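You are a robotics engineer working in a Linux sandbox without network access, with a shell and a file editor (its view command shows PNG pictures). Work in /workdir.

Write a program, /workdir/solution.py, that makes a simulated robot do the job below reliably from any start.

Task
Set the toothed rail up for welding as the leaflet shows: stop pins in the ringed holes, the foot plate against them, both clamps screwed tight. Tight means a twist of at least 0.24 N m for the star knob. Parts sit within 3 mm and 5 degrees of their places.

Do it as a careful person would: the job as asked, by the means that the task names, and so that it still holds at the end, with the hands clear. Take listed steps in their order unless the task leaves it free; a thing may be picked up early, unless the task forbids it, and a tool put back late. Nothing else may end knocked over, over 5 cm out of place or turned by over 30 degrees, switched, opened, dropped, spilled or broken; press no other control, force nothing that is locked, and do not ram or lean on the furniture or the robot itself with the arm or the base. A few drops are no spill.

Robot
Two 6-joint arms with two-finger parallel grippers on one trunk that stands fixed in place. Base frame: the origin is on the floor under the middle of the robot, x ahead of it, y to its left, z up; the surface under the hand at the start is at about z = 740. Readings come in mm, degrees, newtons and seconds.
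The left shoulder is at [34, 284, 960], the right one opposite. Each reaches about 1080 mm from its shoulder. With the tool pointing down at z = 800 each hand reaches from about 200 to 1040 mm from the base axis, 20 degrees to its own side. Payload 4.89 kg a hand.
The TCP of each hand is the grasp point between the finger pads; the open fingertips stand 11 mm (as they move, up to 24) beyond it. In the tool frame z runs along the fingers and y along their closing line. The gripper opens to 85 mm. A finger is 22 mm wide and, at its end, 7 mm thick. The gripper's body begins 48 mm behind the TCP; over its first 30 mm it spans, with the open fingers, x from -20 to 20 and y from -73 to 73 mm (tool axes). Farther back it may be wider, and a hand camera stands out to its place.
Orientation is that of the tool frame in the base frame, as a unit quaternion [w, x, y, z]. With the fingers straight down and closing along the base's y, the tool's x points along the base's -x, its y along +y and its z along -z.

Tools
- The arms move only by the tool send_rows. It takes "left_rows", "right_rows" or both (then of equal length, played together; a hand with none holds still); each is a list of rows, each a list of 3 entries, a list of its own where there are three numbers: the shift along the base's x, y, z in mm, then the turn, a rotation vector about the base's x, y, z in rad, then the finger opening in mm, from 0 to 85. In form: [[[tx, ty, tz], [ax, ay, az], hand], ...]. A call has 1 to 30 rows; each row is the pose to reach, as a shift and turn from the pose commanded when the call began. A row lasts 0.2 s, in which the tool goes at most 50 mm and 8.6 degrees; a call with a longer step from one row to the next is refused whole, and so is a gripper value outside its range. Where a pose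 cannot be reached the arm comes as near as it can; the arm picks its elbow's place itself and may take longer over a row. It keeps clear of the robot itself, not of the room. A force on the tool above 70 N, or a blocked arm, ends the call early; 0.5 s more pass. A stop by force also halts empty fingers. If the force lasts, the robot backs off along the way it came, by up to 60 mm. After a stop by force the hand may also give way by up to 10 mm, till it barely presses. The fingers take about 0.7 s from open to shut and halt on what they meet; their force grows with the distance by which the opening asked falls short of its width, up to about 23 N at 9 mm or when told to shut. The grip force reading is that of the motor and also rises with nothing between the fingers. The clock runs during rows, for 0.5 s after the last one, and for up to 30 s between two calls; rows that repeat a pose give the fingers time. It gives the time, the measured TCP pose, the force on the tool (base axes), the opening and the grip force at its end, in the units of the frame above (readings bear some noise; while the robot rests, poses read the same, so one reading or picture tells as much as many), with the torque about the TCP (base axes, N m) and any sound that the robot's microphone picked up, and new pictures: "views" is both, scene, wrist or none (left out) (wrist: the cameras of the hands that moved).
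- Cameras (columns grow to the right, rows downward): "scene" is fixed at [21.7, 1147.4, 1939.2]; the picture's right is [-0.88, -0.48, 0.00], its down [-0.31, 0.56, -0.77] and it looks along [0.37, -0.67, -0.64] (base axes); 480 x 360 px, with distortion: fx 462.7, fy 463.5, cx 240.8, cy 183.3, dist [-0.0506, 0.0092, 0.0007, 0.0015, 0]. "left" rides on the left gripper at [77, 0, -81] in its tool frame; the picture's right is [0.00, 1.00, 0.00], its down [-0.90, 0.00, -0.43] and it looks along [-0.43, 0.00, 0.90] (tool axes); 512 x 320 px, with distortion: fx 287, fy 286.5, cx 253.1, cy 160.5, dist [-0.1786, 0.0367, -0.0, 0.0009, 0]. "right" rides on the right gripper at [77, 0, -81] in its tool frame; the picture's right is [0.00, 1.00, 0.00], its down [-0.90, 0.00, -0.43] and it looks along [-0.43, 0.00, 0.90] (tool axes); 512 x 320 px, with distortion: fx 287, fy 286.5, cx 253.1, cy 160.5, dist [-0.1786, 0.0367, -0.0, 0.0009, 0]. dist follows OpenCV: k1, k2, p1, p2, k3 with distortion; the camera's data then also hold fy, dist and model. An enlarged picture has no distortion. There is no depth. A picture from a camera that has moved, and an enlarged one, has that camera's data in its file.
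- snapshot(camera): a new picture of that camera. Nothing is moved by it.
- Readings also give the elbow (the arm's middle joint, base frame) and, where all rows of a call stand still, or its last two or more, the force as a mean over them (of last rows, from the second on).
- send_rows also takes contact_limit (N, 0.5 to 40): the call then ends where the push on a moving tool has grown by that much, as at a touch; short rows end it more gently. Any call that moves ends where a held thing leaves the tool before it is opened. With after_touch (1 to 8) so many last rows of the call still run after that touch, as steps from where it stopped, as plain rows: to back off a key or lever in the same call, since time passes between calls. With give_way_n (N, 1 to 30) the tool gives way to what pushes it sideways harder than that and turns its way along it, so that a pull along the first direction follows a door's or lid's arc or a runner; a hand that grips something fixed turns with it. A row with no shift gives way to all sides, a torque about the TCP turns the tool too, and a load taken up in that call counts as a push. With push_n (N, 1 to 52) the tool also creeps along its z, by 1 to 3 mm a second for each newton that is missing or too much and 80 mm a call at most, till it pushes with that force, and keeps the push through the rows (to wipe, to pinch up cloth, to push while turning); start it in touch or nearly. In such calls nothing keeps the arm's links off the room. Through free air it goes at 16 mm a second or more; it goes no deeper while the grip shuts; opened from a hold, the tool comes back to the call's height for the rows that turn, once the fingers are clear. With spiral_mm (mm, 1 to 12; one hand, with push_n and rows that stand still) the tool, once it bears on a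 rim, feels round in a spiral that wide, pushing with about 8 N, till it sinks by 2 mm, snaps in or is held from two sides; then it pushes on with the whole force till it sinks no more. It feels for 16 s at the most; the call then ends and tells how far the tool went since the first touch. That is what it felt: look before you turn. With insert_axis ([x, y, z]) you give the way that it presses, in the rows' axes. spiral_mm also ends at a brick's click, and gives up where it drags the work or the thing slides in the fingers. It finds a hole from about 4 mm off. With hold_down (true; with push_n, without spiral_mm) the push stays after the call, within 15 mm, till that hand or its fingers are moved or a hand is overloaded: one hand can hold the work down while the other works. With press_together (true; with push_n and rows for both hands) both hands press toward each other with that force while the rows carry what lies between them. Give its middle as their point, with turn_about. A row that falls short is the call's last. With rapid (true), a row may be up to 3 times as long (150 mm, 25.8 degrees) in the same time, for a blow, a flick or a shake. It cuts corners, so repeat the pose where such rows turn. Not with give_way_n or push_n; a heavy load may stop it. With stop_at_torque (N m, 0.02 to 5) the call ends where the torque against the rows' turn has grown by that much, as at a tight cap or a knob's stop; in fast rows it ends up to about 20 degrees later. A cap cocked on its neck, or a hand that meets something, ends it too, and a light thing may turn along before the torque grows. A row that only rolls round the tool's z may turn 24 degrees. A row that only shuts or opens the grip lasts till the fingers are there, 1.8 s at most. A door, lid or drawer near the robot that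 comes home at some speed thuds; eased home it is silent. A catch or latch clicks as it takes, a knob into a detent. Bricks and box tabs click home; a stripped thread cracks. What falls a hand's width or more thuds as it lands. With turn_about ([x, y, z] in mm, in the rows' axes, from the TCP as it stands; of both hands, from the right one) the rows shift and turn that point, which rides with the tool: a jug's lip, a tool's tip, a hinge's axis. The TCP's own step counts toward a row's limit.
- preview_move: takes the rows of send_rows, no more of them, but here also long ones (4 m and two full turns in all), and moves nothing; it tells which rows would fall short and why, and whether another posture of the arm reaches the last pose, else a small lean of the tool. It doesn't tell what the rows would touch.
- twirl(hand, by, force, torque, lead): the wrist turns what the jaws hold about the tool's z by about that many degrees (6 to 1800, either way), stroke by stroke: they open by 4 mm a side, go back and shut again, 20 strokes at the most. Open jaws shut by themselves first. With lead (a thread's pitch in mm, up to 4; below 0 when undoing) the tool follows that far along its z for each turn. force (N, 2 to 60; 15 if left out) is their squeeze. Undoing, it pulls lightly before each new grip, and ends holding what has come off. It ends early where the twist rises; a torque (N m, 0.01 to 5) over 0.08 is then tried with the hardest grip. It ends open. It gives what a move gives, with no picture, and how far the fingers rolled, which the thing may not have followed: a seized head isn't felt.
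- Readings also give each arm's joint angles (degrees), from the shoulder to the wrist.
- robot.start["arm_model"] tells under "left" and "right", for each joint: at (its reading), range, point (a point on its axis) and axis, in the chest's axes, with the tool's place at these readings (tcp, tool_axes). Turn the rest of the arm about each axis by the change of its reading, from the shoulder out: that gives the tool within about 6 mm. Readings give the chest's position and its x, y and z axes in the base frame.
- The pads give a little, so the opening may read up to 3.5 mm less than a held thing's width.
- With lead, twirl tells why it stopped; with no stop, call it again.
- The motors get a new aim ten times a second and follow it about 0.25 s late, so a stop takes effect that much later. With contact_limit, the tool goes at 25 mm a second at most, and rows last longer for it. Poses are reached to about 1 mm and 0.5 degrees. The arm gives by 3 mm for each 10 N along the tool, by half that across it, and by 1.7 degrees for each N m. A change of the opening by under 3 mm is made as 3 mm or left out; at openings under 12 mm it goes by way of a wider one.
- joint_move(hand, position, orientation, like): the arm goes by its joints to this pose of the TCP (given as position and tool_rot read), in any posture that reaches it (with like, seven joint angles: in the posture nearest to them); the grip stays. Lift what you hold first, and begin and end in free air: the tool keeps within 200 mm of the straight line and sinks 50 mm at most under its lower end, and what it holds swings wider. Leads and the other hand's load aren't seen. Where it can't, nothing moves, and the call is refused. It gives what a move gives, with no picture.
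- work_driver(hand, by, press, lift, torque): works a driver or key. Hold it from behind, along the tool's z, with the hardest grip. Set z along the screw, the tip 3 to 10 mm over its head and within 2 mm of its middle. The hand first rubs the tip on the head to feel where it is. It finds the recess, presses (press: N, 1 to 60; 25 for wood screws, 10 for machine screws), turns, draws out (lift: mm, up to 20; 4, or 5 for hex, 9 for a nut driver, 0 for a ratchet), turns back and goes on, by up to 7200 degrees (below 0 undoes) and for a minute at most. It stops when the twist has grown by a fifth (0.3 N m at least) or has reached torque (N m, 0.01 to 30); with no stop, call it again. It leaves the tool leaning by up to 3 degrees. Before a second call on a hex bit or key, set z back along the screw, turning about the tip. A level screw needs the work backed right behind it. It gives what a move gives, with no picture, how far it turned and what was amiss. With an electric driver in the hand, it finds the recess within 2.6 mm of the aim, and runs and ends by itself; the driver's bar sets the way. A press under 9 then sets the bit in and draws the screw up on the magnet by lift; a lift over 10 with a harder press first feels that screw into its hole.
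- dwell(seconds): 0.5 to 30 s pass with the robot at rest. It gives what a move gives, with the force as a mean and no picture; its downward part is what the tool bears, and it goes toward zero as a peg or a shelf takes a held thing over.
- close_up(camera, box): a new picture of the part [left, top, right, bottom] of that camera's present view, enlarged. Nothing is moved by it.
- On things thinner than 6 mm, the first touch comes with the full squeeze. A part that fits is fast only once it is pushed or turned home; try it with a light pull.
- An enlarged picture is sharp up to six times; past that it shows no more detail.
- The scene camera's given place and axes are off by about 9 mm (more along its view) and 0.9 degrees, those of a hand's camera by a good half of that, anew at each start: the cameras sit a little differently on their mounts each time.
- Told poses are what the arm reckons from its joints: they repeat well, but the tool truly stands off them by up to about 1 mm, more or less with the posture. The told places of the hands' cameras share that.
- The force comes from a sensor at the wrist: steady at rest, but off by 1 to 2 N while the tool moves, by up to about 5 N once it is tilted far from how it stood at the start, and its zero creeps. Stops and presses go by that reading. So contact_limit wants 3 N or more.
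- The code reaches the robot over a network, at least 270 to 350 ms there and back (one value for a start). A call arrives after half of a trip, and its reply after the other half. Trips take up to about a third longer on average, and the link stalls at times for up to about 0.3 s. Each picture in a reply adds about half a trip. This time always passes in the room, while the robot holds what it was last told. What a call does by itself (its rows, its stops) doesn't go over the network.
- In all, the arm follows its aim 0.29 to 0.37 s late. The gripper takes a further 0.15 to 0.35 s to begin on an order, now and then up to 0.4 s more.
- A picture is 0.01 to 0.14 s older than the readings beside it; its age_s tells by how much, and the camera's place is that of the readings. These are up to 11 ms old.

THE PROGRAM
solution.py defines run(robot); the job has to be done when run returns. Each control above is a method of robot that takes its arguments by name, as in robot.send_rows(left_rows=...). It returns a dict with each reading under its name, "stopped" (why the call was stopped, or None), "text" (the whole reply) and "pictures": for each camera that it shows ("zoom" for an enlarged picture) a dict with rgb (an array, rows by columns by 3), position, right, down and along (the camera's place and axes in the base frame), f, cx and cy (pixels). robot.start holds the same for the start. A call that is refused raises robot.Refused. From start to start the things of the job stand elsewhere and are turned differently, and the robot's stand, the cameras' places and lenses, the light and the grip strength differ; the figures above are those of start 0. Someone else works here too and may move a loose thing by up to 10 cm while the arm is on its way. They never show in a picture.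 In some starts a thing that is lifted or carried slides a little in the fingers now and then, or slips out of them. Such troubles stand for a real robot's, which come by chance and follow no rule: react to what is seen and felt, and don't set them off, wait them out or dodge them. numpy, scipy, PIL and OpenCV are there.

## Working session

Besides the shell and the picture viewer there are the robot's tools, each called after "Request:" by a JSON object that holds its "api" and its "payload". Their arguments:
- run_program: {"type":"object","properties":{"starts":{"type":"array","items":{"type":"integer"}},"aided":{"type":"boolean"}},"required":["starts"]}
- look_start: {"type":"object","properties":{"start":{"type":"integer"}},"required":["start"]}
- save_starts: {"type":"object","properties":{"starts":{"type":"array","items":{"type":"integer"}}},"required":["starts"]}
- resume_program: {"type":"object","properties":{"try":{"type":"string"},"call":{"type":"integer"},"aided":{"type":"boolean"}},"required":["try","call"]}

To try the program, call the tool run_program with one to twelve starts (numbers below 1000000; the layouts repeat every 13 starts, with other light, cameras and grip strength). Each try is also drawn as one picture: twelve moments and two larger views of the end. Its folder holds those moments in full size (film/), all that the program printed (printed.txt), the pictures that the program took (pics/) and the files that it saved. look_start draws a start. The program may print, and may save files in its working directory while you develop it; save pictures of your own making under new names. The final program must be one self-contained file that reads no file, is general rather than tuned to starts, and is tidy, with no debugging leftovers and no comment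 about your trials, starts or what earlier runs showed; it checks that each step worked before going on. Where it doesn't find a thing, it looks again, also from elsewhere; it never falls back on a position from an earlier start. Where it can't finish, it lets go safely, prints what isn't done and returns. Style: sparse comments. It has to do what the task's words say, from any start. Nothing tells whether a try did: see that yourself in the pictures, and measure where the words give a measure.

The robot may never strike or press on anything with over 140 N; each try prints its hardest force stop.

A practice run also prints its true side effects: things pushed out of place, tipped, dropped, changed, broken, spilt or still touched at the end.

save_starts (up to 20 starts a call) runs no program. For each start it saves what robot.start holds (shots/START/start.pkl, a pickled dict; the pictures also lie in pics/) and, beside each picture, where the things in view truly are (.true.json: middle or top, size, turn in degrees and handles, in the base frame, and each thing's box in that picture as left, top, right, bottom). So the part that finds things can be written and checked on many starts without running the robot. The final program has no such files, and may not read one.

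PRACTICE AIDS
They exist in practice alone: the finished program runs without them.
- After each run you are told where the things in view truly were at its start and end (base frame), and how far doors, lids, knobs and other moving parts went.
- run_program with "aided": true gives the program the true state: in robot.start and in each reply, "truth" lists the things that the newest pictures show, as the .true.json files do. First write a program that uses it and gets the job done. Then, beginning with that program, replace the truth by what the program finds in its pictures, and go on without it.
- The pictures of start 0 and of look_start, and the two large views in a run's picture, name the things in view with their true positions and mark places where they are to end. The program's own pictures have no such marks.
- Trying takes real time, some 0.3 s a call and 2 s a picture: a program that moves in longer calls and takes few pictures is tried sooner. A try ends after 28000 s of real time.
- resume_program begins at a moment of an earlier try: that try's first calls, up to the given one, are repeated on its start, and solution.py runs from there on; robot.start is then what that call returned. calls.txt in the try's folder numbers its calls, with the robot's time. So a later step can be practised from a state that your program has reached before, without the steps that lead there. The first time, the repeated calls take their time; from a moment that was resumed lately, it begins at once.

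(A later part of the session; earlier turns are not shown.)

```bash
cd /workdir/dev; cat work.py devhead.py d1.py
```

```text
from job import *  # dev


class Lost(Exception):
    """The thing is not where it was meant to be: on the table, in the fingers or in its place."""


class Handler(Bench):
    """Picks things up and sets them down with the arm in use."""
    SLIDES = (([0.6, 0.4, 0.05, 0.2, 0.4, 0.3], 0), ([0.3, 0.4, 3, 0.2, 4, 0.3], 0.08), ([5, 0.4, 6, 0.2, 9, 0.3], 0.16))

    def take(self, thing, plan):
        arm, part, grip = self.active, thing.part, plan.grip
        if not self.travel(arm, pose(35 * Z) @ thing.T @ grip.G, plan.open_to_take):
            raise Lost('the way there was blocked')
        shot = arm.look(thing.centre, part.radius + 12)
        T, quality = fit(part, thing.T, [shot], [1, 1, 0.1, 0.1, 0.1, 1], self.neighbours(thing))
        log('take', part.name, 'off', untwist(T @ inv(thing.T) @ pose(thing.centre)) - np.r_[thing.centre, 0, 0, 0], 'q %.2f' % quality, shot.id, level=2)  # dev
        if quality < 0.3:
            raise Lost('it has been moved')
        thing.T = T
        arm.move(pose(20 * Z) @ T @ grip.G, pace=5, contact_limit=5)
        arm.move(T @ grip.G, pace=4, contact_limit=5)
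        if arm.T[2, 3] > (T @ grip.G)[2, 3] + 2.5:
            raise Lost('the fingers met something')
        arm.grip(0)
        if not -4 < arm.width - grip.width < 2:
            raise Lost('the fingers missed it')
        thing.G, thing.width = inv(T) @ arm.look(thing.centre, part.radius + 8, free=False).tool, grip.width

    def in_hand(self, thing, free=True):
        """Measures how a thing sits in the fingers."""
        arm, part = self.active, thing.part
        thing.T = arm.T @ inv(thing.G)
        if arm.width < max(thing.width - 4, 2.5):
            raise Lost('it slipped out')
        shot = arm.look(thing.centre, min(part.radius + 8, 60), free)
        pads = shot.tool @ pose((tip(thing.width) - 8) * Z)
        fits = [fit(part, shot.tool @ inv(thing.G), [shot], sigma, self.neighbours(thing), pads) for sigma, _ in self.SLIDES]
        k = np.argmax([quality - doubt for (_, quality), (_, doubt) in zip(fits, self.SLIDES)])
        change = untwist(inv(pads) @ fits[k][0] @ thing.G @ inv(shot.tool) @ pads)  # dev
        log('SLID' if k else 'in hand', part.name, change, np.array([f[1] for f in fits]), arm.width, shot.id, level=1 if np.abs(change).max() > 5 or fits[k][1] < 0.25 and part is not KNOB else 2)  # dev
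        thing.T = fits[k][0]
        thing.G = inv(thing.T) @ shot.tool

    def seat(self, thing, goal, depth, tries):
        """Lowers a held thing to a goal, the last `depth` mm by feel; False if it stays above it."""
        arm = self.active
        above = pose((depth + 8) * Z) @ goal
        for _ in range(3):
            self.travel(arm, above @ thing.G, held=thing)
            self.in_hand(thing)
            if np.abs(untwist(inv(above) @ thing.T)).max() < 3:
                break
        else:
            return False
        spots = np.random.default_rng(0).normal(0, (0.8, 0.8, 0), (400, 3))
        odds, aim, height = np.ones(len(spots)), np.zeros(3), depth + 1
        for attempt in range(tries):
            arm.move(pose(aim + (height + 2) * Z) @ goal @ thing.G, pace=5, contact_limit=8)
            arm.move(pose(aim - 2 * Z) @ goal @ thing.G, pace=2, contact_limit=4)
            self.in_hand(thing, False)
            if thing.part is PIN and tries > 1 and thing.T[2, 3] > goal[2, 3] + 2:
                log('spiral from', untwist(inv(goal) @ thing.T), level=2)  # dev
                arm.send([arm.T] * 3, 0, push_n=8, spiral_mm=3, insert_axis=[0, 0, -1])
                self.in_hand(thing, False)
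            miss = thing.T[:3, 3] - goal[:3, 3]
            log('seat', thing.part.name, attempt, untwist(inv(goal) @ thing.T), level=2 if attempt < 3 else 1)  # dev
            if miss[2] < (1 if thing.part is KNOB else 2.2):
                return True
            # The opening is less likely to lie where the thing has just been stopped; the next aim is the likeliest spot.
            odds *= 1 - 0.8 * np.exp(-norm((spots - miss)[:, :2], axis=1) ** 2 / 0.5)
            aim = spots[np.argmax(np.exp(-norm(spots[:, None] - spots, axis=2) ** 2 / 0.5) @ odds)]
            height = miss[2]
            if attempt + 1 < tries:
                arm.shift(2 * Z)
        return False

    def let_go(self, thing, opening):
        arm = self.active
        arm.grip(opening)
        thing.G = None
        arm.shift(40 * Z, pace=12)

    def bring(self, part, goals, depth, then=None, facing=None):
        """One try at bringing a loose part to one of the goals. Gives the thing if it got there."""
        thing = self.find(part, goals[0][:3, 3])
        arm, origin = self.active, thing.T
        planner = Planner(arm, part, self.relief(thing))
        direct = planner.direct(origin, goals, facing)
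        plan = direct or planner.by_stages(origin, goals, facing)
        if plan is None:
            raise GiveUp(f'there is no way to take the {part.name} as it lies')
        log('plan', part.name, direct is not None, '%.1f' % plan.cost, untwist(plan.grip.G), plan[3:], level=2)  # dev
        try:
            self.take(thing, plan)
            arm.shift(30 * Z, pace=10)
            self.in_hand(thing)
            if not direct:
                self.seat(thing, plan.goal, 3, 1)
            elif not self.seat(thing, plan.goal, depth, 12):
                self.seat(thing, origin, 18, 6 if thing.standing else 1)
                raise Lost('it does not go in')
            elif then:
                then(thing)
            self.let_go(thing, plan.open_to_leave)
            thing.standing = False
            if direct:
                thing.T, thing.placed = plan.goal, True
                if part is not KNOB and not self.check(thing, plan.goal):
                    raise Lost('it did not stay in its place')
                return thing
        except Lost as trouble:
            print(f'The {part.name} is looked for again: {trouble}.')
            log('  LOST', thing.centre.round(), 'from', put(origin, part.middle).round(), arm.look().id)  # dev
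            self.let_go(thing, max(plan.open_to_take, arm.width))
            self.things.remove(thing)
            self.lost_at = thing.centre
        return None

    def check(self, thing, goal):
        """Measures a thing that has been set down; whether it sits at its goal."""
        part = thing.part
        for azimuths in ((45, -45), (100, -100)):
            shots = [self.view(self.active, thing.centre, part.radius + 10, 30, [a]) for a in azimuths]
            T, quality = fit(part, thing.T, shots, [2, 2, 1, 1, 1, 1.5], self.neighbours(thing), thing.T)
            off = untwist(inv(goal) @ T)
            log('checked', part.name, off, 'q %.2f' % quality, [s.id for s in shots], level=2)  # dev
            if quality > 0.3:
                thing.T = T
                return norm(off[:2]) < 4 and abs(off[2]) < 2.8 and norm(off[3:5]) < 5 and (abs(off[5]) < 4 or part is PIN)
        return False


class Job(Handler):
    """The leaflet's steps. Each makes one try and tells whether it worked."""
    STROKE, TIGHT = 60, 0.38

    def placed(self, part):
        return next((t for t in self.things if t.part is part and t.placed), None)

    def level(self, thing, height):
        """A measured pose, without the tilt and height errors that lying on the fixture rules out."""
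        return pose([*thing.T[:2, 3], self.F[2, 3] + height], turn(Z, heading(thing.T[:, 0])))

    def set_pin(self, ring):
        return self.bring(PIN, [self.F @ pose(ring, turn(Z, a)) for a in range(0, 360, 15)], 14)

    def set_foot(self):
        if self.missing(TOOTHED):
            self.read_holder(self.left)
        return self.bring(FOOT, [self.F @ pose(FOOT_PLACE + (1.2, -1.2, 0))], 25, self.push_home)

    def push_home(self, thing):
        """Slides the foot plate, held itself or by the toothed plate, against the pins."""
        arm, R = self.active, self.F[:3, :3]
        here = arm.T @ inv(thing.G)
        gap = R.T @ (put(self.F, FOOT_PLACE) - here[:3, 3])
        arm.shift(0.5 * Z)
        for axis, toward in ((0, -1), (1, 1)):
            arm.shift(R[:, axis] * (gap[axis] + 1.7 * toward), pace=1, contact_limit=12)
        log('pushed', gap, arm.force, level=2)  # dev

    def close_gap(self):
        """Checks that the foot plate touches all three pins, and pushes it there if not."""
        arm, foot = self.use(self.left), self.placed(FOOT)
        handle = self.placed(TOOTHED) or foot
        for allowed in (0.6, 0.9, 1.5):
            self.check(foot, foot.T)
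            P = put(inv(self.level(foot, 0)), put(self.F, RINGS))
            gap = max(-P[0, 0] - 100, P[1, 1] - 25, P[2, 1] - 25) - 12
            log('gap %.2f' % gap, untwist(inv(self.F) @ foot.T), level=2 if gap < 0.6 else 1)  # dev
            if gap < allowed:
                return True
            self.check(handle, handle.T)
            plan = Planner(arm, handle.part, self.relief(handle)).direct(handle.T, [handle.T])
            if plan:
                try:
                    self.take(handle, plan)
                    self.push_home(handle)
                except Lost as trouble:
                    print(f'The foot plate was not pushed: {trouble}.')
                self.let_go(handle, plan.open_to_take)
        return False

    def set_toothed(self):
        return self.close_gap() and self.bring(TOOTHED, [self.level(self.placed(FOOT), 8)], 7)

    def set_end(self):
        return self.close_gap() and self.bring(
            END, [self.level(self.placed(FOOT), 8) @ pose((89.5, 0, 0), turn(Z, a)) for a in (90, -90)], 44)

    def set_rib(self, x):
        self.use(self.left)
        toothed = self.placed(TOOTHED)
        self.check(toothed, toothed.T)
        return self.bring(RIB, [self.level(toothed, 8) @ pose((x, 0, 0), turn(Z, a)) for a in (90, -90)], 54)

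    def set_clamp(self, stud):
        return self.bring(CLAMP, [self.F @ pose(stud, turn(Z, 90))], 22)

    def over_stud(self, stud, yaw):
        return pose(put(self.F, stud) + (33 + tip(35)) * Z, turn(Z, yaw) @ DOWN)

    def freest_stroke(self, stud):
        """The tool's yaw at which a stroke round a stud begins, so that the open fingers keep clearest of the work."""
        relief = self.relief(*[t for t in self.things if t.part in (KNOB, STUD)])
        yaws = np.arange(-120, 121, 5)
        crowded = [(relief.gaps(put(self.over_stud(stud, a), hand_points(44))) < 0.7) @ np.array([100, 3, 1]) for a in yaws]
        n = self.STROKE // 5
        costs = np.convolve(crowded, np.ones(n + 1), 'valid') + np.abs(yaws[n:] - self.STROKE / 2) / 100
        log('stroke', yaws[n + np.argmin(costs)], costs.min(), np.array(crowded), level=2)  # dev
        return yaws[n + np.argmin(costs)]

    def roll(self, degrees, step, **options):
        """Turns the shut hand clockwise, as seen from above."""
        angles = np.linspace(0, degrees, int(np.ceil(degrees / step)) + 1)[1:]
        self.active.send([self.active.T @ pose(R=turn(Z, a)) for a in angles], 0, **options)

    def swept(self, yaw):
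        return wrap(yaw - heading((self.active.T[:3, :3] @ DOWN)[:, 0]))

    def regrip(self, back):
        """Opens, turns back and takes the knob anew."""
        arm = self.active
        poses = [arm.T @ pose(R=turn(Z, a)) for a in np.linspace(0, -back, int(abs(back) / 21) + 2)]
        arm.send(poses + poses[-1:], [44] * len(poses) + [0])
        if not 31 < arm.width < 41:
            raise Lost('it came off the stud')

    def screw(self, stud, yaw):
        """Screws the held knob down stroke by stroke, and then tight."""
        arm = self.active
        arm.shift(-Z)
        self.roll(self.STROKE, 8)
        arm.grip(44)
        arm.move(self.over_stud(stud, yaw))
        idle = arm.torque[2]
        for strokes in range(60):
            self.regrip(self.swept(yaw))
            self.roll(self.STROKE, 12, stop_at_torque=0.1)
            log('stroke', strokes, self.swept(yaw), arm.torque[2] - idle, arm.force, arm.width, level=2)  # dev
            if (arm.stop or arm.torque[2] - idle > 0.16) and self.tighten(yaw, idle, 0.38, 20):
                self.regrip(8)
                if self.tighten(yaw, idle, 0.3, 8):
                    log('tight after', strokes)  # dev
                    return
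        raise Lost('its thread does not take')

    def tighten(self, yaw, idle, torque, steps):
        """Turns on in small steps till the twist stays over `torque`."""
        twists = [0, 0]
        for _ in range(steps):
            if self.swept(yaw) > self.STROKE + 3:
                self.regrip(self.STROKE)
            self.roll(2 if twists[-1] > torque - 0.06 else 4, 4)
            twists.append(self.active.torque[2] - idle)
            if np.median(twists[-3:]) > torque:
                log('twists', np.array(twists[2:]), self.active.width)  # dev
                return True
        log('NOT TIGHT', np.array(twists[2:]))  # dev
        return False

    def set_knob(self, stud):
        yaw = self.freest_stroke(stud)
        goals = [pose(put(self.F, stud) + 28.3 * Z, turn(Z, yaw + a)) for a in range(0, 360, 60)]

        def fasten(knob):
            if SCREW:  # dev
                self.screw(stud, yaw)

        return self.bring(KNOB, goals, 2, fasten, turn(Z, yaw) @ DOWN)

    def steps(self):
        return [('finding the fixture and the parts', self.set_up),
                *[(f'stop pin {k + 1}', self.set_pin, ring) for k, ring in enumerate(RINGS)],
                ('the foot plate', self.set_foot), ('the toothed plate', self.set_toothed), ('the end plate', self.set_end),
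                ('rib 1', self.set_rib, -47), ('rib 2', self.set_rib, 23), ('the foot plate against the pins', self.close_gap),
                *[(f'clamp {k + 1}', self.set_clamp, stud) for k, stud in enumerate(STUDS)],
                ('the foot plate against the pins', self.close_gap),
                *[(f'star knob {k + 1}', self.set_knob, stud) for k, stud in enumerate(STUDS)]]


def run(robot):
    job = Job(robot)
    steps = job.steps()
    try:
        while steps:
            name, step, *arguments = steps[0]
            if not any(step(*arguments) for _ in range(8)):
                raise GiveUp(f'{name} failed again and again')
            steps.pop(0)
    except (GiveUp, robot.Refused) as trouble:
        print(f'Stopped: {trouble}. Not done: ' + ', '.join(step[0] for step in steps))
    job.park(job.active)
import pickle as _pk, numpy as _np, builtins as _b
_np.set_printoptions(precision=2, suppress=True, linewidth=220)
_N, _J, _T = [0], [], [None]
def log(*a, level=1):
    if level == 1: print(*a)
    with open('trace.txt', 'a') as f: print(*a, file=f)
def record(arm, pic):
    _N[0] += 1
    _pk.dump(dict(pic=pic, fix=arm.fix, base=arm.base, width=arm.width, table=arm.table, things=[(t.part.name, t.T, t.G, t.placed, t.measured) for t in _J[0].things] if _J else None, truth=_T[0]), open('s%03d.pkl' % _N[0], 'wb'))
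    log('shot', _N[0], arm.name, level=2)
    return _N[0]
def extra(reply):
    _T[0] = reply.get('truth', _T[0])
    return {k: v for k, v in reply.items() if not k.startswith(('left', 'right', 'chest', 'clock')) and k not in ('stopped', 'text', 'pictures', 'truth')}
_b.log, _b.record, _b.extra = log, record, extra
SCREW = True
from work import *  # dev


class Drop(Job):
    rng = None

    def truth_of(self, part, near):
        r = self.robot.snapshot(camera=self.active.name)
        _T[0] = r.get('truth')
        return _T[0]

    def drop(self, part, goals, depth, facing=None):
        thing = self.find(part, goals[0][:3, 3])
        arm, origin = self.active, thing.T
        plan = Planner(arm, part, self.relief(thing)).direct(origin, goals, facing)
        self.take(thing, plan)
        arm.shift(30 * Z, pace=10)
        play = arm.play
        def cut(poses, opening=None, **o):
            if len(poses) < 6 or norm(poses[-1][:2, 3] - poses[0][:2, 3]) < 30:
                return play(poses, opening, **o)
            k = self.rng.integers(0, len(poses))
            poses = poses[:k + 3]
            arm.send(poses[:30], ([0] * k + [thing.width + 8] * 3)[:len(poses[:30])])
            return False
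        arm.play = cut
        self.travel(arm, pose((depth + 8) * Z) @ plan.goal @ thing.G, held=thing)
        arm.play = play
        arm.grip(thing.width + 8)
        at = self.floor(put(arm.T @ inv(thing.G), part.middle))
        height = put(arm.T @ inv(thing.G), part.middle)[2]
        self.things.remove(thing)
        arm.shift(60 * Z)
        ids = []
        for slant, az in ((0, 0), (40, 0), (40, 75), (40, -75), (40, 150), (40, -150)):
            try:
                shot = self.view(arm, at + 10 * Z, 150, slant, (az,), 280)
            except GiveUp:
                continue
            ids.append(shot.id)
            if slant == 0:
                truth = self.robot.snapshot(camera=arm.name).get('truth')
        print('DROP', part.name, at.round(), round(height), ids)
        self.data.append(dict(part=part.name, at=at, height=height, ids=ids, truth=truth, F=self.F))
        _pk.dump(self.data, open('drops.pkl', 'wb'))
        self.dropped = getattr(self, 'dropped', []) + [at]

    def bring(self, part, goals, depth, then=None, facing=None):
        if part in self.victims and self.rng.random() < self.victims[part]:
            try:
                self.drop(part, goals, depth, facing)
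            except Lost as e:
                print('lost', e)
            self.skip = True
            return True
        return super().bring(part, goals, depth, then, facing)

    def close_gap(self):
        return True

    def set_rib(self, x):
        return self.bring(RIB, [self.F @ pose(FOOT_PLACE + (x, 0, 8), turn(Z, a)) for a in (90, -90)], 54)

    def level(self, thing, height):
        return super().level(thing, height) if thing else self.F @ pose(FOOT_PLACE + height * Z)


def run(robot):
    job = Drop(robot)
    job.robot, job.data = robot, []
    job.rng = np.random.default_rng(int(abs(robot.start['pictures']['left']['rgb'].astype(int).sum())) % 100000)
    job.victims = {PIN: 0.0, FOOT: 0.0, TOOTHED: 0.4, END: 1, RIB: 1, CLAMP: 1, KNOB: 1}
    if job.rng.random() < 0.34:
        job.victims[PIN], job.victims[FOOT] = 0.7, 0.7
    for name, step, *arguments in job.steps():
        try:
            step(*arguments)
        except (GiveUp, Lost) as e:
            print('giveup', name, e)
```

```bash
cd /workdir; ls runs | tail -30; ls runs/017_start33 runs/017_start33/film | head -40; cat dev/tr.sh dev/build.py dev/dv.py dev/t8.py dev/t10.py dev/show.py
```

```text
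014_start26
014_start27
014_start28
014_start29
014_start30
014_start31
015_start8
016_start26
016_start31
016_start32
017_start33
017_start34
017_start35
017_start36
017_start37
017_start38
017_start39
017_start40
017_start41
017_start42
017_start43
017_start44
018_start45
018_start46
018_start47
018_start48
018_start49
018_start50
018_start51
018_start52
runs/017_start33:
calls.txt
film
film.png
pics
printed.txt
s001.pkl
s002.pkl
s003.pkl
s004.pkl
s005.pkl
s006.pkl
s007.pkl
s008.pkl
s009.pkl
s010.pkl
s011.pkl
s012.pkl
s013.pkl
s014.pkl
s015.pkl
s016.pkl
s017.pkl
s018.pkl
s019.pkl
s020.pkl
s021.pkl
s022.pkl
s023.pkl
s024.pkl
s025.pkl
s026.pkl
s027.pkl
s028.pkl
s029.pkl
s030.pkl
s031.pkl
s032.pkl
s033.pkl
s034.pkl
# usage: tr.sh run start pattern before after
grep -m1 -B $4 -A $5 "$3" /workdir/runs/$(printf %03d $1)_start$2/trace.txt | grep -v "^shot" | sed -e 's/stopped in row \([0-9]*\) ([a-z]* hand): \(.\{22\}\).*/STOP\1 \2/' -e "s/{'contact_limit': \([0-9]*\)}/c\1/" -e 's/  */ /g' -e 's/^send //' -e 's/ {}//g' | cut -c1-170
import sys,re
final='--final' in sys.argv
mods=[a for a in sys.argv[1:] if not a.startswith('--')]
out=[] if final else [open('/workdir/dev/devhead.py').read()]
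for m in mods:
    L=open(f'/workdir/dev/{m}.py').read().split('\n')
    L=[l for l in L if not re.match(r'from \w+ import \*',l)]
    if final: L=[l for l in L if not l.endswith('# dev')]
    out.append('\n'.join(L).strip('\n')+'\n')
open('/workdir/solution.py','w').write('\n\n'.join(out))
from viz import *
from parts import *
import sys
PARTS={p.name:p for p in (FIXTURE,STUD,PIN,FOOT,TOOTHED,RIB,END,CLAMP,KNOB,HOLDER,BLOCK,BATTEN,LEAFLET)}
NAMES={'stop pin':'stop pin','foot plate':'slotted foot plate','toothed plate':'toothed plate','rib':'notched rib','end plate':'round-topped end plate','clamp':'strap clamp','star knob':'star knob'}
def cases(run=18):
    out=[]
    for d in sorted(glob.glob(f'/workdir/runs/{run:03d}_*')):
        try: L=pickle.load(open(d+'/drops.pkl','rb'))
        except Exception: continue
        for c in L:
            c['dir']=d; c['st']=int(d.split('start')[1])
            tr=c['truth']; tr=tr['things'] if isinstance(tr,dict) else tr
            known=pickle.load(open(f"{d}/s{c['ids'][0]:03d}.pkl",'rb'))['things']
            c['known']=[(PARTS[k[0]],k[1]) for k in known]
            kk=[put(T,p.middle) for p,T in c['known'] if p.name==c['part']]
            cand=[t for t in tr if t['name']==NAMES[c['part']] and all(norm(np.array(t['centre'])-k)>12 for k in kk)]
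            prev=[o['true']['centre'] for o in out if o['dir']==d and o['part']==c['part'] and o['true']]
            cand=[t for t in cand if all(norm(np.array(t['centre'])-k)>3 for k in prev)] or cand
            c['true']=min(cand,key=lambda t:norm(np.array(t['centre'])[:2]-c['at'][:2])) if cand else None
            out.append(c)
    return out
if __name__=='__main__':
    C=cases(); ims=[]
    for i,c in enumerate(C):
        t=c['true']
        print(i,c['st'],c['part'],'h',round(c['height']-c['at'][2]),'away',None if t is None else round(norm(np.array(t['centre'])[:2]-c['at'][:2])),t and (t['centre'][2],t['tilt']))
        if t and c['part'] in sys.argv[1].split(','):
            s=shot_of(c['dir'],c['ids'][1]); uv=s.project(np.array(t['centre']))
            im=np.clip(255*(bgr(s)/255)**0.7,0,255).astype(np.uint8)
            im=cv2.getRectSubPix(im,(250,200),tuple(map(float,np.clip(uv,(125,100),(387,220))))); cv2.putText(im,str(i),(5,20),0,.7,(0,255,255),2); ims.append(im)
    tile(ims,6)
from dv import *
from loose import *
import time, multiprocessing as mp
C=cases()
def one(i):
    c=C[i]; part=PARTS[c['part']]
    shots=[shot_of(c['dir'],k) for k in c['ids']]
    known=c['known']; F=c['F']
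    t0=time.time()
    L=Cloud(part,shots[:4],known,F,c['at'],220,4).lumps()
    if part is KNOB: L=stars(shots[:4],known,F)+L
    true=np.array(c['true']['centre'])
    d=norm(np.array(L)-true,axis=1) if len(L) else np.array([999])
    k=d.argmin(); t1=time.time()
    centre=L[k] if d[k]<30 else true+3
    fl=np.r_[centre[:2],F[2,3] if np.all(np.abs(put(inv(F),centre)[:2])<(150,100)) else F[2,3]-FIXTURE_HEIGHT]
    m,T=settle(part,shots[:4],known,F,centre,[resting(part,r,y,fl) for r in part.rests for y in np.arange(0,r.period,30)] if part is KNOB else [])
    msg='%d %d %s lump#%d/%d d%.0f | err %.1f tilt %.0f/%d score %.2f t %.1f %.1f'%(i,c['st'],part.name,k,len(L),d[k],norm(put(T,part.middle)-true),np.degrees(np.arccos(T[2,2])),c['true']['tilt'],m,t1-t0,time.time()-t1)
    im=overlay(shots[1],[(part,T)],known,sc=2,crop=(250,200)); cv2.putText(im,str(i),(5,20),0,.7,(0,255,255),2)
    return msg,im,T
if __name__=='__main__':
    cv2.setNumThreads(1)
    ids=[i for i,c in enumerate(C) if c['part'] in sys.argv[1].split(',') and c['true'] and c['true']['centre'][2]>700]
    with mp.Pool(min(mp.cpu_count(),8)) as P: R=P.map(one,ids,1)
    for r in R: print(r[0])
    tile([r[1] for r in R],6)
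from dv import *
from plan import *
import re, multiprocessing as mp
def data(name):
    out=[]
    for d in sorted(glob.glob('/workdir/runs/01[678]_*')):
        G=None
        for l in open(d+'/trace.txt'):
            if l.startswith('plan '+name):
                G=twist(np.array(l[l.index('[')+1:l.index(']')].split(),float)); n=0
            m=re.match(r'(in hand|SLID) '+name+r' \[(.*?)\].* (\d+)$',l)
            if m and G is not None:
                n+=1
                ch=np.array(m.group(2).split(),float)
                if n<=2: out.append((d,int(m.group(3)),G,ch))
    return out
FAR=[((0,0,0,0,0,0),[0.6,0,0.4,0,0.5,0],0),((0,0,0,0,0,0),[0.4,0,3,0,4,0],0.08),((0,0,0,0,0,0),[4,0,4,0,9,0],0.16)]+[((0,0,z,0,a,0),[1.5,0,3,0,4,0],0.2) for z in (11,22) for a in (-12,0,12)]
def one(a):
    name,(d,k,G,ch),sim=a; part=PARTS[name]
    s=shot_of(d,k); pads=s.tool@pose((tip(5)-8)*Z)
    T=pads@inv(twist(sim))@inv(pads)@s.tool@inv(G)
    T,_=fit(part,T,[s],[0,0.6,0,0.3,0,0.4],(),pads)
    F=[fit(part,pads@twist(np.array(v,float))@inv(pads)@T,[s],sg,(),pads,True) for v,sg,_ in FAR]
    q=np.array([f[1] for f in F]); j=np.argmax(q-[f[2] for f in FAR])
    r=untwist(inv(pads)@F[j][0]@G@inv(s.tool)@pads)
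    return '%s %d k%d %s %s'%(d[-11:],k,j,r[[0,2,4]].round(1),q)
if __name__=='__main__':
    cv2.setNumThreads(1)
    name=sys.argv[1]; sim=np.array(eval(sys.argv[2]),float)
    with mp.Pool(2) as P:
        for r in P.map(one,[(name,x,sim) for x in data(name)][::int(sys.argv[3])]): print(r)
import sys
from viz import *
n,st=int(sys.argv[1]),int(sys.argv[2]); ks=list(map(int,sys.argv[3:]))
ims=[]
for k in ks:
    s=load(n,k,st); im=np.clip(255*(bgr(s)/255)**0.7,0,255).astype(np.uint8).copy(); cv2.putText(im,str(k),(5,20),0,.7,(0,255,255),2); ims.append(im)
    print(k,s.rgb.shape,s.tool[:3,3])
tile([cv2.resize(i,(512,320)) for i in ims],2 if len(ims)<5 else 3)
```

View /workdir/start0/pics/000_scene.png

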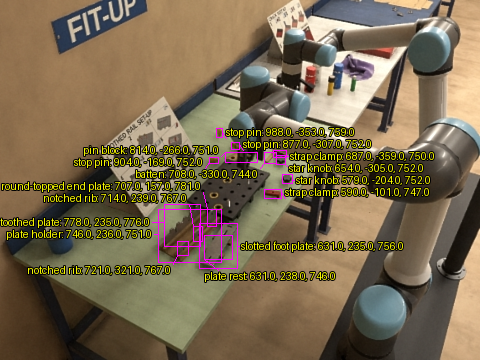

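```bash
cd /workdir/runs; grep -h "^plan" 01[4678]*/trace.txt | awk '{for(i=1;i<=NF;i++) if($i=="True"||$i=="False"){n=""; for(j=2;j<i;j++) n=n" "$j; print n, $i, int($(i+1))}}' | sort | uniq -c; grep -h "^SLID" 01[467]*/trace.txt | cut -c1-150 | head -50; cat ../dev/viz.py
```

```text
      1  clamp False 4
     29  clamp True 0
      2  clamp True 4
      1  clamp True 5
     16  end plate True 0
      3  end plate True 1
     24  foot plate True 0
     35  rib True 0
     16  star knob True 0
     15  star knob True 1
      1  star knob True 2
      8  stop pin False 0
      2  stop pin False 1
      1  stop pin False 2
     65  stop pin True 0
      7  stop pin True 5
      1  stop pin True 8
     27  toothed plate True 0
SLID stop pin [-0.45  0.14  0.51 -0.    2.4   0.04] [0.46 0.63 0.65] 23.5 26
SLID stop pin [-0.3  -0.   -0.71  0.    7.84  0.02] [0.21 0.59 0.69] 23.5 27
SLID stop pin [-1.41  0.01 -1.48  0.   15.95  0.01] [0.13 0.25 0.77] 23.5 28
SLID stop pin [-0.75 -0.04 -0.06 -0.    4.29 -0.01] [0.29 0.59 0.39] 23.5 29
SLID stop pin [ 0.8   0.02 -0.87  0.    0.32 -0.  ] [0.71 0.79 0.79] 23.5 28
SLID stop pin [ 0.6   0.04 -0.72  0.02 -0.08 -0.  ] [0.65 0.71 0.71] 23.5 34
SLID stop pin [-0.52 -0.02  0.38  0.01 -0.66 -0.  ] [0.69 0.78 0.79] 23.5 35
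SLID stop pin [ 0.78  0.1  -0.94  0.01 -0.03 -0.  ] [0.61 0.71 0.72] 23.5 41
SLID stop pin [-0.5   0.    0.34  0.01 -0.73  0.  ] [0.73 0.81 0.8 ] 23.5 42
SLID end plate [-0.6  -0.1   0.17  0.02 -0.55 -0.  ] [0.54 0.68 0.53] 48.1 63
SLID rib [-0.16  0.02  0.22 -0.02  0.04  0.01] [0.77 0.82 0.82] 48.1 75
SLID clamp [-0.99  0.43  0.76  0.01  0.28 -0.06] [0.74 0.89 0.89] 21.9 87
SLID stop pin [ 0.64  0.03 -0.64 -0.    0.18  0.  ] [0.77 0.83 0.83] 23.9 28
SLID stop pin [ 0.5   0.03 -0.57 -0.01  0.01 -0.  ] [0.75 0.81 0.81] 23.6 35
SLID stop pin [-0.6   0.15  0.27  0.02 -0.32  0.  ] [0.65 0.7  0.7 ] 23.6 40
SLID stop pin [ 1.15 -0.04 -1.13 -0.01  0.59 -0.  ] [0.76 0.83 0.85] 23.6 42
SLID rib [-0.61  0.3   0.69 -0.01 -0.18 -0.08] [0.8  0.85 0.85] 47.9 69
SLID clamp [-0.66 -0.12  0.4   0.01  0.72 -0.17] [0.64 0.81 0.82] 22.0 83
SLID stop pin [-0.44  0.06  0.23  0.01 -1.16  0.  ] [0.62 0.7  0.7 ] 23.6 34
SLID stop pin [-0.3   0.16  0.04  0.   -1.24  0.  ] [0.54 0.67 0.7 ] 23.6 41
SLID stop pin [ 1.    0.05 -0.99  0.01 -0.07 -0.  ] [0.65 0.77 0.76] 23.6 45
SLID foot plate [-0.24  0.62  0.88 -0.01 -0.48  0.26] [0.61 0.68 0.65] 50.0 52
SLID foot plate [-0.41  0.   -0.59  0.01  0.78 -0.18] [0.77 0.82 0.83] 50.0 53
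SLID clamp [-0.42  0.04  0.16  0.    0.75  0.05] [0.76 0.86 0.86] 22.0 83
SLID clamp [ 0.74 -0.01 -0.38  0.01 -0.86  0.  ] [0.76 0.87 0.86] 22.0 84
SLID clamp [-0.75  0.41  0.43  0.01  0.69 -0.09] [0.69 0.9  0.82] 22.0 90
SLID clamp [ 0.7  -0.03 -1.11  0.01  0.3  -0.02] [0.77 0.86 0.88] 22.0 91
SLID stop pin [-0.26  0.09  0.27  0.01 -0.65  0.  ] [0.61 0.68 0.69] 23.9 26
SLID stop pin [ 0.89  0.05 -0.82  0.01  0.16 -0.  ] [0.59 0.68 0.65] 23.6 27
SLID stop pin [-0.51 -0.03  0.39 -0.   -0.68 -0.  ] [0.71 0.77 0.76] 23.6 28
SLID stop pin [-0.62  0.38  0.61  0.02 -0.41  0.  ] [0.56 0.63 0.62] 23.9 33
SLID stop pin [ 0.99  0.19 -1.07  0.03 -0.02 -0.  ] [0.53 0.66 0.67] 23.9 34
SLID stop pin [-0.59  0.12  0.22  0.   -0.51 -0.  ] [0.58 0.64 0.64] 23.9 43
SLID stop pin [ 0.85  0.11 -0.93  0.01  0.07 -0.  ] [0.56 0.69 0.69] 23.9 44
SLID toothed plate [0.57 0.12 4.14 0.02 0.46 0.12] [0.55 0.68 0.76] 4.8 63
SLID clamp [-1.01  0.28  0.91  0.    0.48  0.  ] [0.5  0.78 0.75] 22.0 87
SLID clamp [ 0.96  0.02 -0.88  0.01 -0.8  -0.09] [0.58 0.78 0.73] 22.0 88
SLID clamp [-1.25  0.34  0.81  0.    0.56 -0.03] [0.6  0.86 0.86] 22.0 94
SLID clamp [ 1.    0.01 -0.54  0.   -0.84 -0.03] [0.66 0.8  0.76] 22.0 95
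SLID stop pin [ 0.65 -0.06 -0.67  0.   -0.08  0.  ] [0.76 0.85 0.85] 23.9 28
SLID stop pin [ 1.21  0.03 -1.16  0.01  0.25 -0.01] [0.5  0.62 0.74] 23.6 35
SLID stop pin [ 0.91 -0.06 -0.85 -0.    0.51  0.  ] [0.76 0.88 0.88] 23.9 42
SLID toothed plate [-0.93 -0.05 -0.54  0.03 -0.88 -0.08] [0.66 0.72 0.73] 4.7 56
SLID toothed plate [-0.27  0.1   1.29  0.06  0.82 -0.17] [0.53 0.61 0.61] 4.7 57
SLID end plate [-0.84 -0.03 -0.2  -0.    7.91 -0.01] [0.32 0.41 0.68] 48.0 71
SLID clamp [-0.7   0.36  1.04  0.   -0.39  0.09] [0.66 0.8  0.8 ] 22.0 94
SLID clamp [-0.12 -0.01 -0.26  0.01  0.93  0.03] [0.86 0.91 0.85] 22.0 95
SLID clamp [-0.68 -0.01  1.14  0.01 -0.32  0.  ] [0.73 0.86 0.86] 22.0 101
SLID clamp [ 0.47 -0.08 -0.65  0.01  0.19  0.02] [0.84 0.89 0.89] 22.0 102
SLID clamp [-0.97  0.26  0.71  0.01  0.13 -0.21] [0.82 0.94 0.83] 22.0 108
from geo import *
import pickle
np.set_printoptions(precision=2,suppress=True,linewidth=200)
def overlay(shot, items, others=(), sc=2, crop=None):
    im=cv2.resize(np.clip(255*(shot.rgb[:,:,::-1]/255)**0.75,0,255).astype(np.uint8),None,fx=sc,fy=sc,interpolation=cv2.INTER_CUBIC)
    allu=[]
    for k,(part,T) in enumerate(items):
        P,t=part.visible(T,shot,list(others)+[it for j,it in enumerate(items) if j!=k])
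        U=(shot.project(put(T,P))+.5)*sc-.5; allu.append(U)
        for u in U: cv2.circle(im,tuple(np.round(u*16).astype(int)),12,[(0,255,0),(255,255,0),(255,0,255),(0,128,255)][k%4],-1,cv2.LINE_AA,4)
    if crop and len(allu[0]):
        c=(allu[0].min(0)+allu[0].max(0))/2
        im=cv2.getRectSubPix(im,crop,tuple(map(float,np.round(c))))
    return im
def tile(ims,cols,f='/tmp/a.png',sc=1):
    H=max(i.shape[0] for i in ims);W=max(i.shape[1] for i in ims)
    ims=[cv2.copyMakeBorder(i,0,H-i.shape[0],0,W-i.shape[1],0) for i in ims]
    while len(ims)%cols: ims.append(np.zeros_like(ims[0]))
    m=np.vstack([np.hstack(ims[i:i+cols]) for i in range(0,len(ims),cols)])
    cv2.imwrite(f,m if sc==1 else cv2.resize(m,None,fx=sc,fy=sc,interpolation=cv2.INTER_AREA))
def rectify(shot,T,x0,x1,y0,y1,ppm,grid=10):
    xs=np.arange(x0,x1,1/ppm); ys=np.arange(y1,y0,-1/ppm)
    G=np.stack(np.meshgrid(xs,ys),-1); P=np.concatenate([G,np.zeros(G.shape[:2]+(1,))],-1)
    im=np.clip(255*(np.clip(shot.sample(shot.project(put(T,P)))[:,:,::-1],0,255)/255)**.7,0,255).astype(np.uint8).copy()
    if grid:
        for x in np.arange(np.ceil(x0/grid)*grid,x1,grid):
            cv2.putText(im,'%d'%x,(int((x-x0)*ppm)-8,10),0,.35,(255,255,255))
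            for y in np.arange(np.ceil(y0/grid)*grid,y1,grid):
                cv2.drawMarker(im,(int(round((x-x0)*ppm)),int(round((y1-y)*ppm))),(255,255,0),0,5)
        for y in np.arange(np.ceil(y0/grid)*grid,y1,grid): cv2.putText(im,'%d'%y,(0,int((y1-y)*ppm)+4),0,.35,(255,255,255))
    return im
import glob,builtins
builtins.log=lambda *a,level=1: print(*a) if level==1 else None
def rundir(n): return glob.glob(f'/workdir/runs/{n:03d}_*')[0]
def load(n,k):
    d=pickle.load(open(f'{rundir(n)}/s{k:03d}.pkl','rb')); s=Shot(d['pic'],d['fix'],d['base'],d['width']); s.id=k; return s
def dataset(st):
    d=glob.glob(f'/workdir/runs/*_start{st}')[0] if isinstance(st,int) else st
    return d,pickle.load(open(d+'/info.pkl','rb'))
def shot_of(d,k):
    p=pickle.load(open(f'{d}/s{k:03d}.pkl','rb')); s=Shot(p['pic'],p['fix'],p['base'],p['width'],p.get('table')); s.id=k; return s
def bgr(s): return np.clip(s.rgb[:,:,::-1],0,255).astype(np.uint8).copy()
def rundir(n,st='*'): return sorted(glob.glob(f'/workdir/runs/{n:03d}_start{st}'))[0]
def load(n,k,st='*'): return shot_of(rundir(n,st),k)
```

```bash
cd /workdir/runs; grep -v "^shot" 017_start34/trace.txt | grep -v "^send" | cut -c1-200 | head -120; tail -3 017_start34/calls.txt
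```

```text
calibration [-2.62  0.9   4.71  0.33 -0.42  0.03  6.41 -0.68 -0.32 -0.04 -0.04 -0.05  0.15] 0.09972938666325679 18
calibration [-2.61  0.91  4.63  0.33 -0.43  0.01 -0.    0.02 -0.01 -0.01 -0.01  0.02  0.15] 0.0998443218211194 18
calibration [ 1.9  -5.03 -0.53 -0.06  0.2   0.13  1.23  2.    0.57 -0.03 -0.01 -0.12  0.08] 0.09789965392988795 18
calibration [ 1.89 -5.01 -0.37 -0.04  0.2   0.15 -0.    0.    0.02 -0.01  0.   -0.01  0.08] 0.0976864100810525 18
leaflet [911.38  99.43 -98.12] 0.9955364891529561
seen leaflet [1006.91   85.79  872.27]
seen plate holder [780.12 336.86 750.77]
seen pin block [ 787.85 -268.99  750.77]
seen batten [457.19 -71.79 743.77]
seen batten [456.29  24.36 743.77]
seen stop pin [ 966.08 -378.1   751.77]
seen stop pin [ 841.03 -164.96  757.87]
seen stop pin [ 905.26 -302.1   757.87]
seen clamp [ 636.41 -281.81  746.53]
seen clamp [ 614.48 -225.53  746.53]
seen foot plate [629.66 293.72 755.77]
seen star knob [819.43 -96.19 752.27]
seen star knob [1191.32 -396.5   752.27]
examined stop pin [ 835.47 -163.78  753.68    0.07   -0.06   -0.2 ] [1.7  0.75 0.94 0.25 0.55 0.15 0.57 0.15] [22, 23]
plan stop pin True 0.0 [  0.     0.    28.33   0.   180.     0.  ] (36, 36)
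take stop pin off [ 0.17  0.07 -0.    0.   -0.01  0.02] q 0.71 24
in hand stop pin [ 0.02 -0.12  0.    0.02 -0.13 -0.  ] [0.69 0.7  0.71] 24.0 26
in hand stop pin [-0.04 -0.05 -0.    0.02 -0.1  -0.  ] [0.76 0.76 0.75] 24.0 27
in hand stop pin [ 0.03  0.01 -0.   -0.   -0.05 -0.  ] [0.75 0.75 0.87] 24.0 28
seat stop pin 0 [-0.01  0.07  0.23 -0.25  0.12  0.08]
checked stop pin [ 0.08  0.23  0.26 -0.21 -0.13 -0.03] q 0.76 [29, 30]
examined stop pin [ 904.16 -301.67  753.59    0.11   -0.07    0.05] [1.73 0.78 0.91 0.27 0.66 0.24 0.52 0.11] [31, 32]
plan stop pin True 0.0 [  0.     0.    28.33   0.   180.     0.  ] (36, 36)
take stop pin off [ 0.   -0.1  -0.    0.   -0.01  0.02] q 0.71 33
in hand stop pin [ 0.09 -0.09  0.    0.02 -0.08 -0.  ] [0.7  0.73 0.73] 24.0 35
in hand stop pin [-0.04 -0.01  0.    0.01 -0.11 -0.  ] [0.78 0.78 0.77] 24.0 36
in hand stop pin [ 0.01  0.02 -0.   -0.   -0.01 -0.  ] [0.72 0.72 0.79] 24.0 37
seat stop pin 0 [ 0.35  0.34  0.44 -0.01  0.19 -0.13]
checked stop pin [-0.    0.25  0.69  0.32 -0.32 -0.  ] q 0.76 [38, 39]
examined stop pin [ 959.29 -372.75  754.      0.03    0.04   -0.22] [1.69 0.74 0.91 0.28 0.68 0.13 0.55 0.2 ] [40, 41]
plan stop pin True 0.0 [  0.     0.    28.33   0.   180.     0.  ] (36, 36)
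take stop pin off [ 0.02  0.03 -0.01  0.   -0.01  0.03] q 0.69 42
in hand stop pin [ 0.06  0.19  0.    0.01 -0.07 -0.  ] [0.67 0.71 0.72] 24.0 44
in hand stop pin [-0.03  0.03  0.    0.01 -0.13 -0.  ] [0.75 0.77 0.77] 24.0 45
in hand stop pin [-0.01  0.02 -0.   -0.   -0.04 -0.  ] [0.74 0.74 0.74] 24.0 46
spiral from [ 0.21  0.26 12.82  0.31 -0.13  0.07]
in hand stop pin [ 0.02 -0.01 -0.    0.01  0.01 -0.  ] [0.83 0.82 0.83] 24.0 47
seat stop pin 0 [-0.35 -0.46  0.54  0.85 -0.42  0.71]
checked stop pin [-0.51 -0.55  0.84 -0.15 -0.01  0.09] q 0.82 [48, 49]
holder [785.27 338.56 739.48  -0.06  -0.06  98.5 ] q 0.67 [50, 51]
holder toothed plate [0.79 0.79 0.64 0.54 0.53 0.49 0.46 0.35]
   [ -4.93 -32.07  12.71   0.04  -0.06 179.88]
holder end plate [0.82 0.82 0.51 0.51 0.39 0.38 0.31]
   [-81.69  32.13  12.94   0.1    0.06   0.01]
holder rib [0.76 0.75 0.65 0.43 0.37 0.36 0.35]
   [ 0.16 31.95  6.03  0.08  0.05  0.  ]
   [82.04 32.14  6.17  0.31  0.02  0.01]
examined foot plate [628.97 293.91 751.37  -0.1    0.05 -90.09] [1.67 0.78 1.46 0.58 0.78 0.28 0.8  0.29] [52, 53]
plan foot plate True 0.3 [ -1.     0.    22.76   0.   180.     0.  ] (62, 62)
take foot plate off [ 0.19 -0.19  0.   -0.01  0.   -0.02] q 0.83 54
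in hand foot plate [ 0.17  0.08  0.   -0.   -0.04 -0.04] [0.84 0.84 0.84] 49.9 56
in hand foot plate [-0.07  0.11  0.   -0.    0.09 -0.02] [0.89 0.89 0.89] 49.9 57
in hand foot plate [ 0.05  0.02  0.01  0.    0.07 -0.01] [0.87 0.89 0.9 ] 49.9 58
seat foot plate 0 [-0.39  0.03 -0.37 -0.1   0.11 -0.27]
pushed [-1.14  1.18  0.51] [-5.  -4.1 -5.9]
checked foot plate [-1.6   1.24 -0.05  0.26  0.   -0.  ] q 0.87 [59, 60]
checked foot plate [0.09 0.01 0.03 0.1  0.04 0.04] q 0.90 [61, 62]
gap -0.11 [-13.51 -11.85  -0.02   0.37   0.04   0.04]
plan toothed plate True 0.3 [ -5.     0.    41.62   0.   180.     0.  ] (17, 17)
take toothed plate off [ 0.3  -0.13  0.   -0.   -0.    0.07] q 0.83 63
in hand toothed plate [ 0.01  0.19 -0.    0.1   0.04 -0.08] [0.78 0.82 0.85] 4.8 65
in hand toothed plate [-0.13  0.31 -0.   -0.03  0.03 -0.07] [0.79 0.8  0.81] 4.8 66
in hand toothed plate [-0.09 -0.07 -0.    0.01  0.04  0.03] [0.81 0.82 0.81] 4.8 67
seat toothed plate 0 [-0.14  0.38  5.95  0.09  0.22  0.27]
in hand toothed plate [-0.1   0.02 -0.   -0.01  0.04 -0.03] [0.81 0.81 0.82] 4.8 68
seat toothed plate 1 [-0.09 -0.28  5.83  0.1   0.27  0.32]
in hand toothed plate [ 0.02 -0.02 -0.   -0.02  0.    0.03] [0.77 0.74 0.78] 4.8 69
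seat toothed plate 2 [ 0.51  0.19 -0.22  0.14  0.17  0.25]
checked toothed plate [ 0.48 -0.38  0.26  0.35 -0.03  0.28] q 0.72 [70, 71]
checked foot plate [ 0.05 -0.26 -0.09 -0.04 -0.07  0.17] q 0.86 [72, 73]
gap 0.34 [-13.46 -12.11  -0.11   0.32  -0.03   0.21]
plan end plate True 0.2 [  0.     0.    41.61 127.28 127.28   0.  ] (60, 60)
take end plate off [-0.13 -0.06 -0.01 -0.   -0.   -0.14] q 0.73 74
in hand end plate [ 0.02  0.12  0.   -0.02 -0.15 -0.02] [0.72 0.73 0.51] 48.0 76
in hand end plate [-0.05 -0.02  0.   -0.02 -0.04 -0.04] [0.79 0.79 0.79] 48.0 77
in hand end plate [-0.01 -0.01  0.   -0.01 -0.02 -0.02] [0.69 0.71 0.62] 48.0 78
seat end plate 0 [ 0.3  -0.3  -0.24 -0.25 -0.13  0.23]
checked end plate [ 0.11 -0.2  -0.81 -0.02  0.08 -0.1 ] q 0.83 [79, 80]
checked toothed plate [-0.55  0.07  0.14  0.09  0.16  0.06] q 0.73 [81, 82]
plan rib True 0.2 [  0.     0.    41.61 127.28 127.28   0.  ] (60, 60)
take rib off [ 0.01  0.23 -0.    0.   -0.   -0.23] q 0.77 83
in hand rib [-0.19  0.16  0.   -0.   -0.14 -0.02] [0.76 0.64 0.66] 48.0 85
in hand rib [-0.09  0.05  0.    0.01 -0.02 -0.02] [0.83 0.82 0.82] 48.0 86
in hand rib [ 0.02  0.01  0.   -0.   -0.02  0.02] [0.68 0.69 0.74] 48.0 87
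seat rib 0 [ 0.39  0.01 -0.13  0.09  0.04 -0.27]
checked rib [-0.08  0.22 -0.12  0.33  0.14 -0.01] q 0.75 [88, 89]
checked toothed plate [-0.22  0.08 -0.01  0.04  0.09  0.03] q 0.75 [90, 91]
plan rib True 0.2 [  0.     0.    41.61 127.28 127.28   0.  ] (60, 60)
take rib off [ 0.13  0.17 -0.    0.   -0.   -0.16] q 0.76 92
in hand rib [-0.17 -0.07  0.    0.01 -0.23 -0.01] [0.76 0.63 0.65] 48.0 94
in hand rib [-0.02  0.01  0.    0.01 -0.12  0.02] [0.81 0.81 0.82] 48.0 95
in hand rib [ 0.09  0.04  0.   -0.   -0.05  0.  ] [0.82 0.82 0.76] 48.0 96
seat rib 0 [-0.39  0.27  0.15 -0.26 -0.08 -0.22]
checked rib [-0.7   0.35 -0.29  0.07  0.03 -0.12] q 0.73 [97, 98]
checked foot plate [-0.36 -0.03  0.07  0.06 -0.02  0.01] q 0.81 [99, 100]
gap 0.38 [-13.82 -12.15  -0.04   0.39  -0.05   0.22]
examined clamp [ 613.33 -226.74  739.36    0.08    0.06   20.85] [1.79 0.91 1.64 0.78 1.19 0.47 1.09 0.43 1.17 0.47 1.31 0.52] [101, 102]
plan clamp True 0.4 [ -3.     0.    31.43   0.   180.     0.  ] (34, 34)
take clamp off [ 0.25  0.18 -0.02 -0.    0.    0.27] q 0.84 103
in hand clamp [-0.67  0.07 -0.    0.01  0.23 -0.1 ] [0.81 0.79 0.91] 22.1 105
in hand clamp [ 0.4  -0.04  0.    0.   -0.03 -0.02] [0.85 0.87 0.87] 22.1 106
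in hand clamp [ 0.06  0.02  0.    0.   -0.04 -0.06] [0.85 0.86 0.87] 22.1 107
seat clamp 0 [ 0.44  0.52  0.19  0.11 -0.17  0.31]
checked clamp [ 0.37  0.31  0.17  0.27  0.19 -0.15] q 0.76 [108, 109]
examined clamp [ 634.85 -282.86  739.78    0.1     0.02   20.8 ] [1.79 0.9  1.63 0.76 1.17 0.48 1.19 0.48 1.13 0.47 1.29 0.52] [110, 111]
plan clamp True 0.4 [ -3.     0.    31.43   0.   180.     0.  ] (34, 34)
take clamp off [ 0.05  0.26 -0.02 -0.    0.    0.15] q 0.82 112
SLID clamp [-0.24  0.32  0.23  0.01  0.9  -0.15] [0.73 0.86 0.91] 22.1 114
in hand clamp [-0.03 -0.05  0.    0.01 -0.02 -0.09] [0.87 0.9  0.9 ] 22.1 115
in hand clamp [-0.01  0.    0.    0.01 -0.01 -0.02] [0.85 0.86 0.86] 22.1 116
seat clamp 0 [ 0.42 -0.1   0.39 -0.05  0.23  0.  ]
checked clamp [-0.27 -0.22  0.4   0.28  0.6   0.04] q 0.77 [117, 118]
checked foot plate [ 0.03 -0.02 -0.02  0.06 -0.1   0.01] q 0.80 [119, 120]
gap 0.42 [-13.79 -12.17  -0.05   0.45  -0.15   0.23]
stroke 15 12.15 [  4   4 104 104 104   4   4   4 104 104 104   4 104   4   4   1   1   0   0   0   0   0   0   0   1   1   4   4   4   1   4   4   4   4   4   4   4   4 104 104 104   4   4   4 104 104
446 754.0 s send_rows
447 755.2 s send_rows
448 759.8 s send_rows
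```

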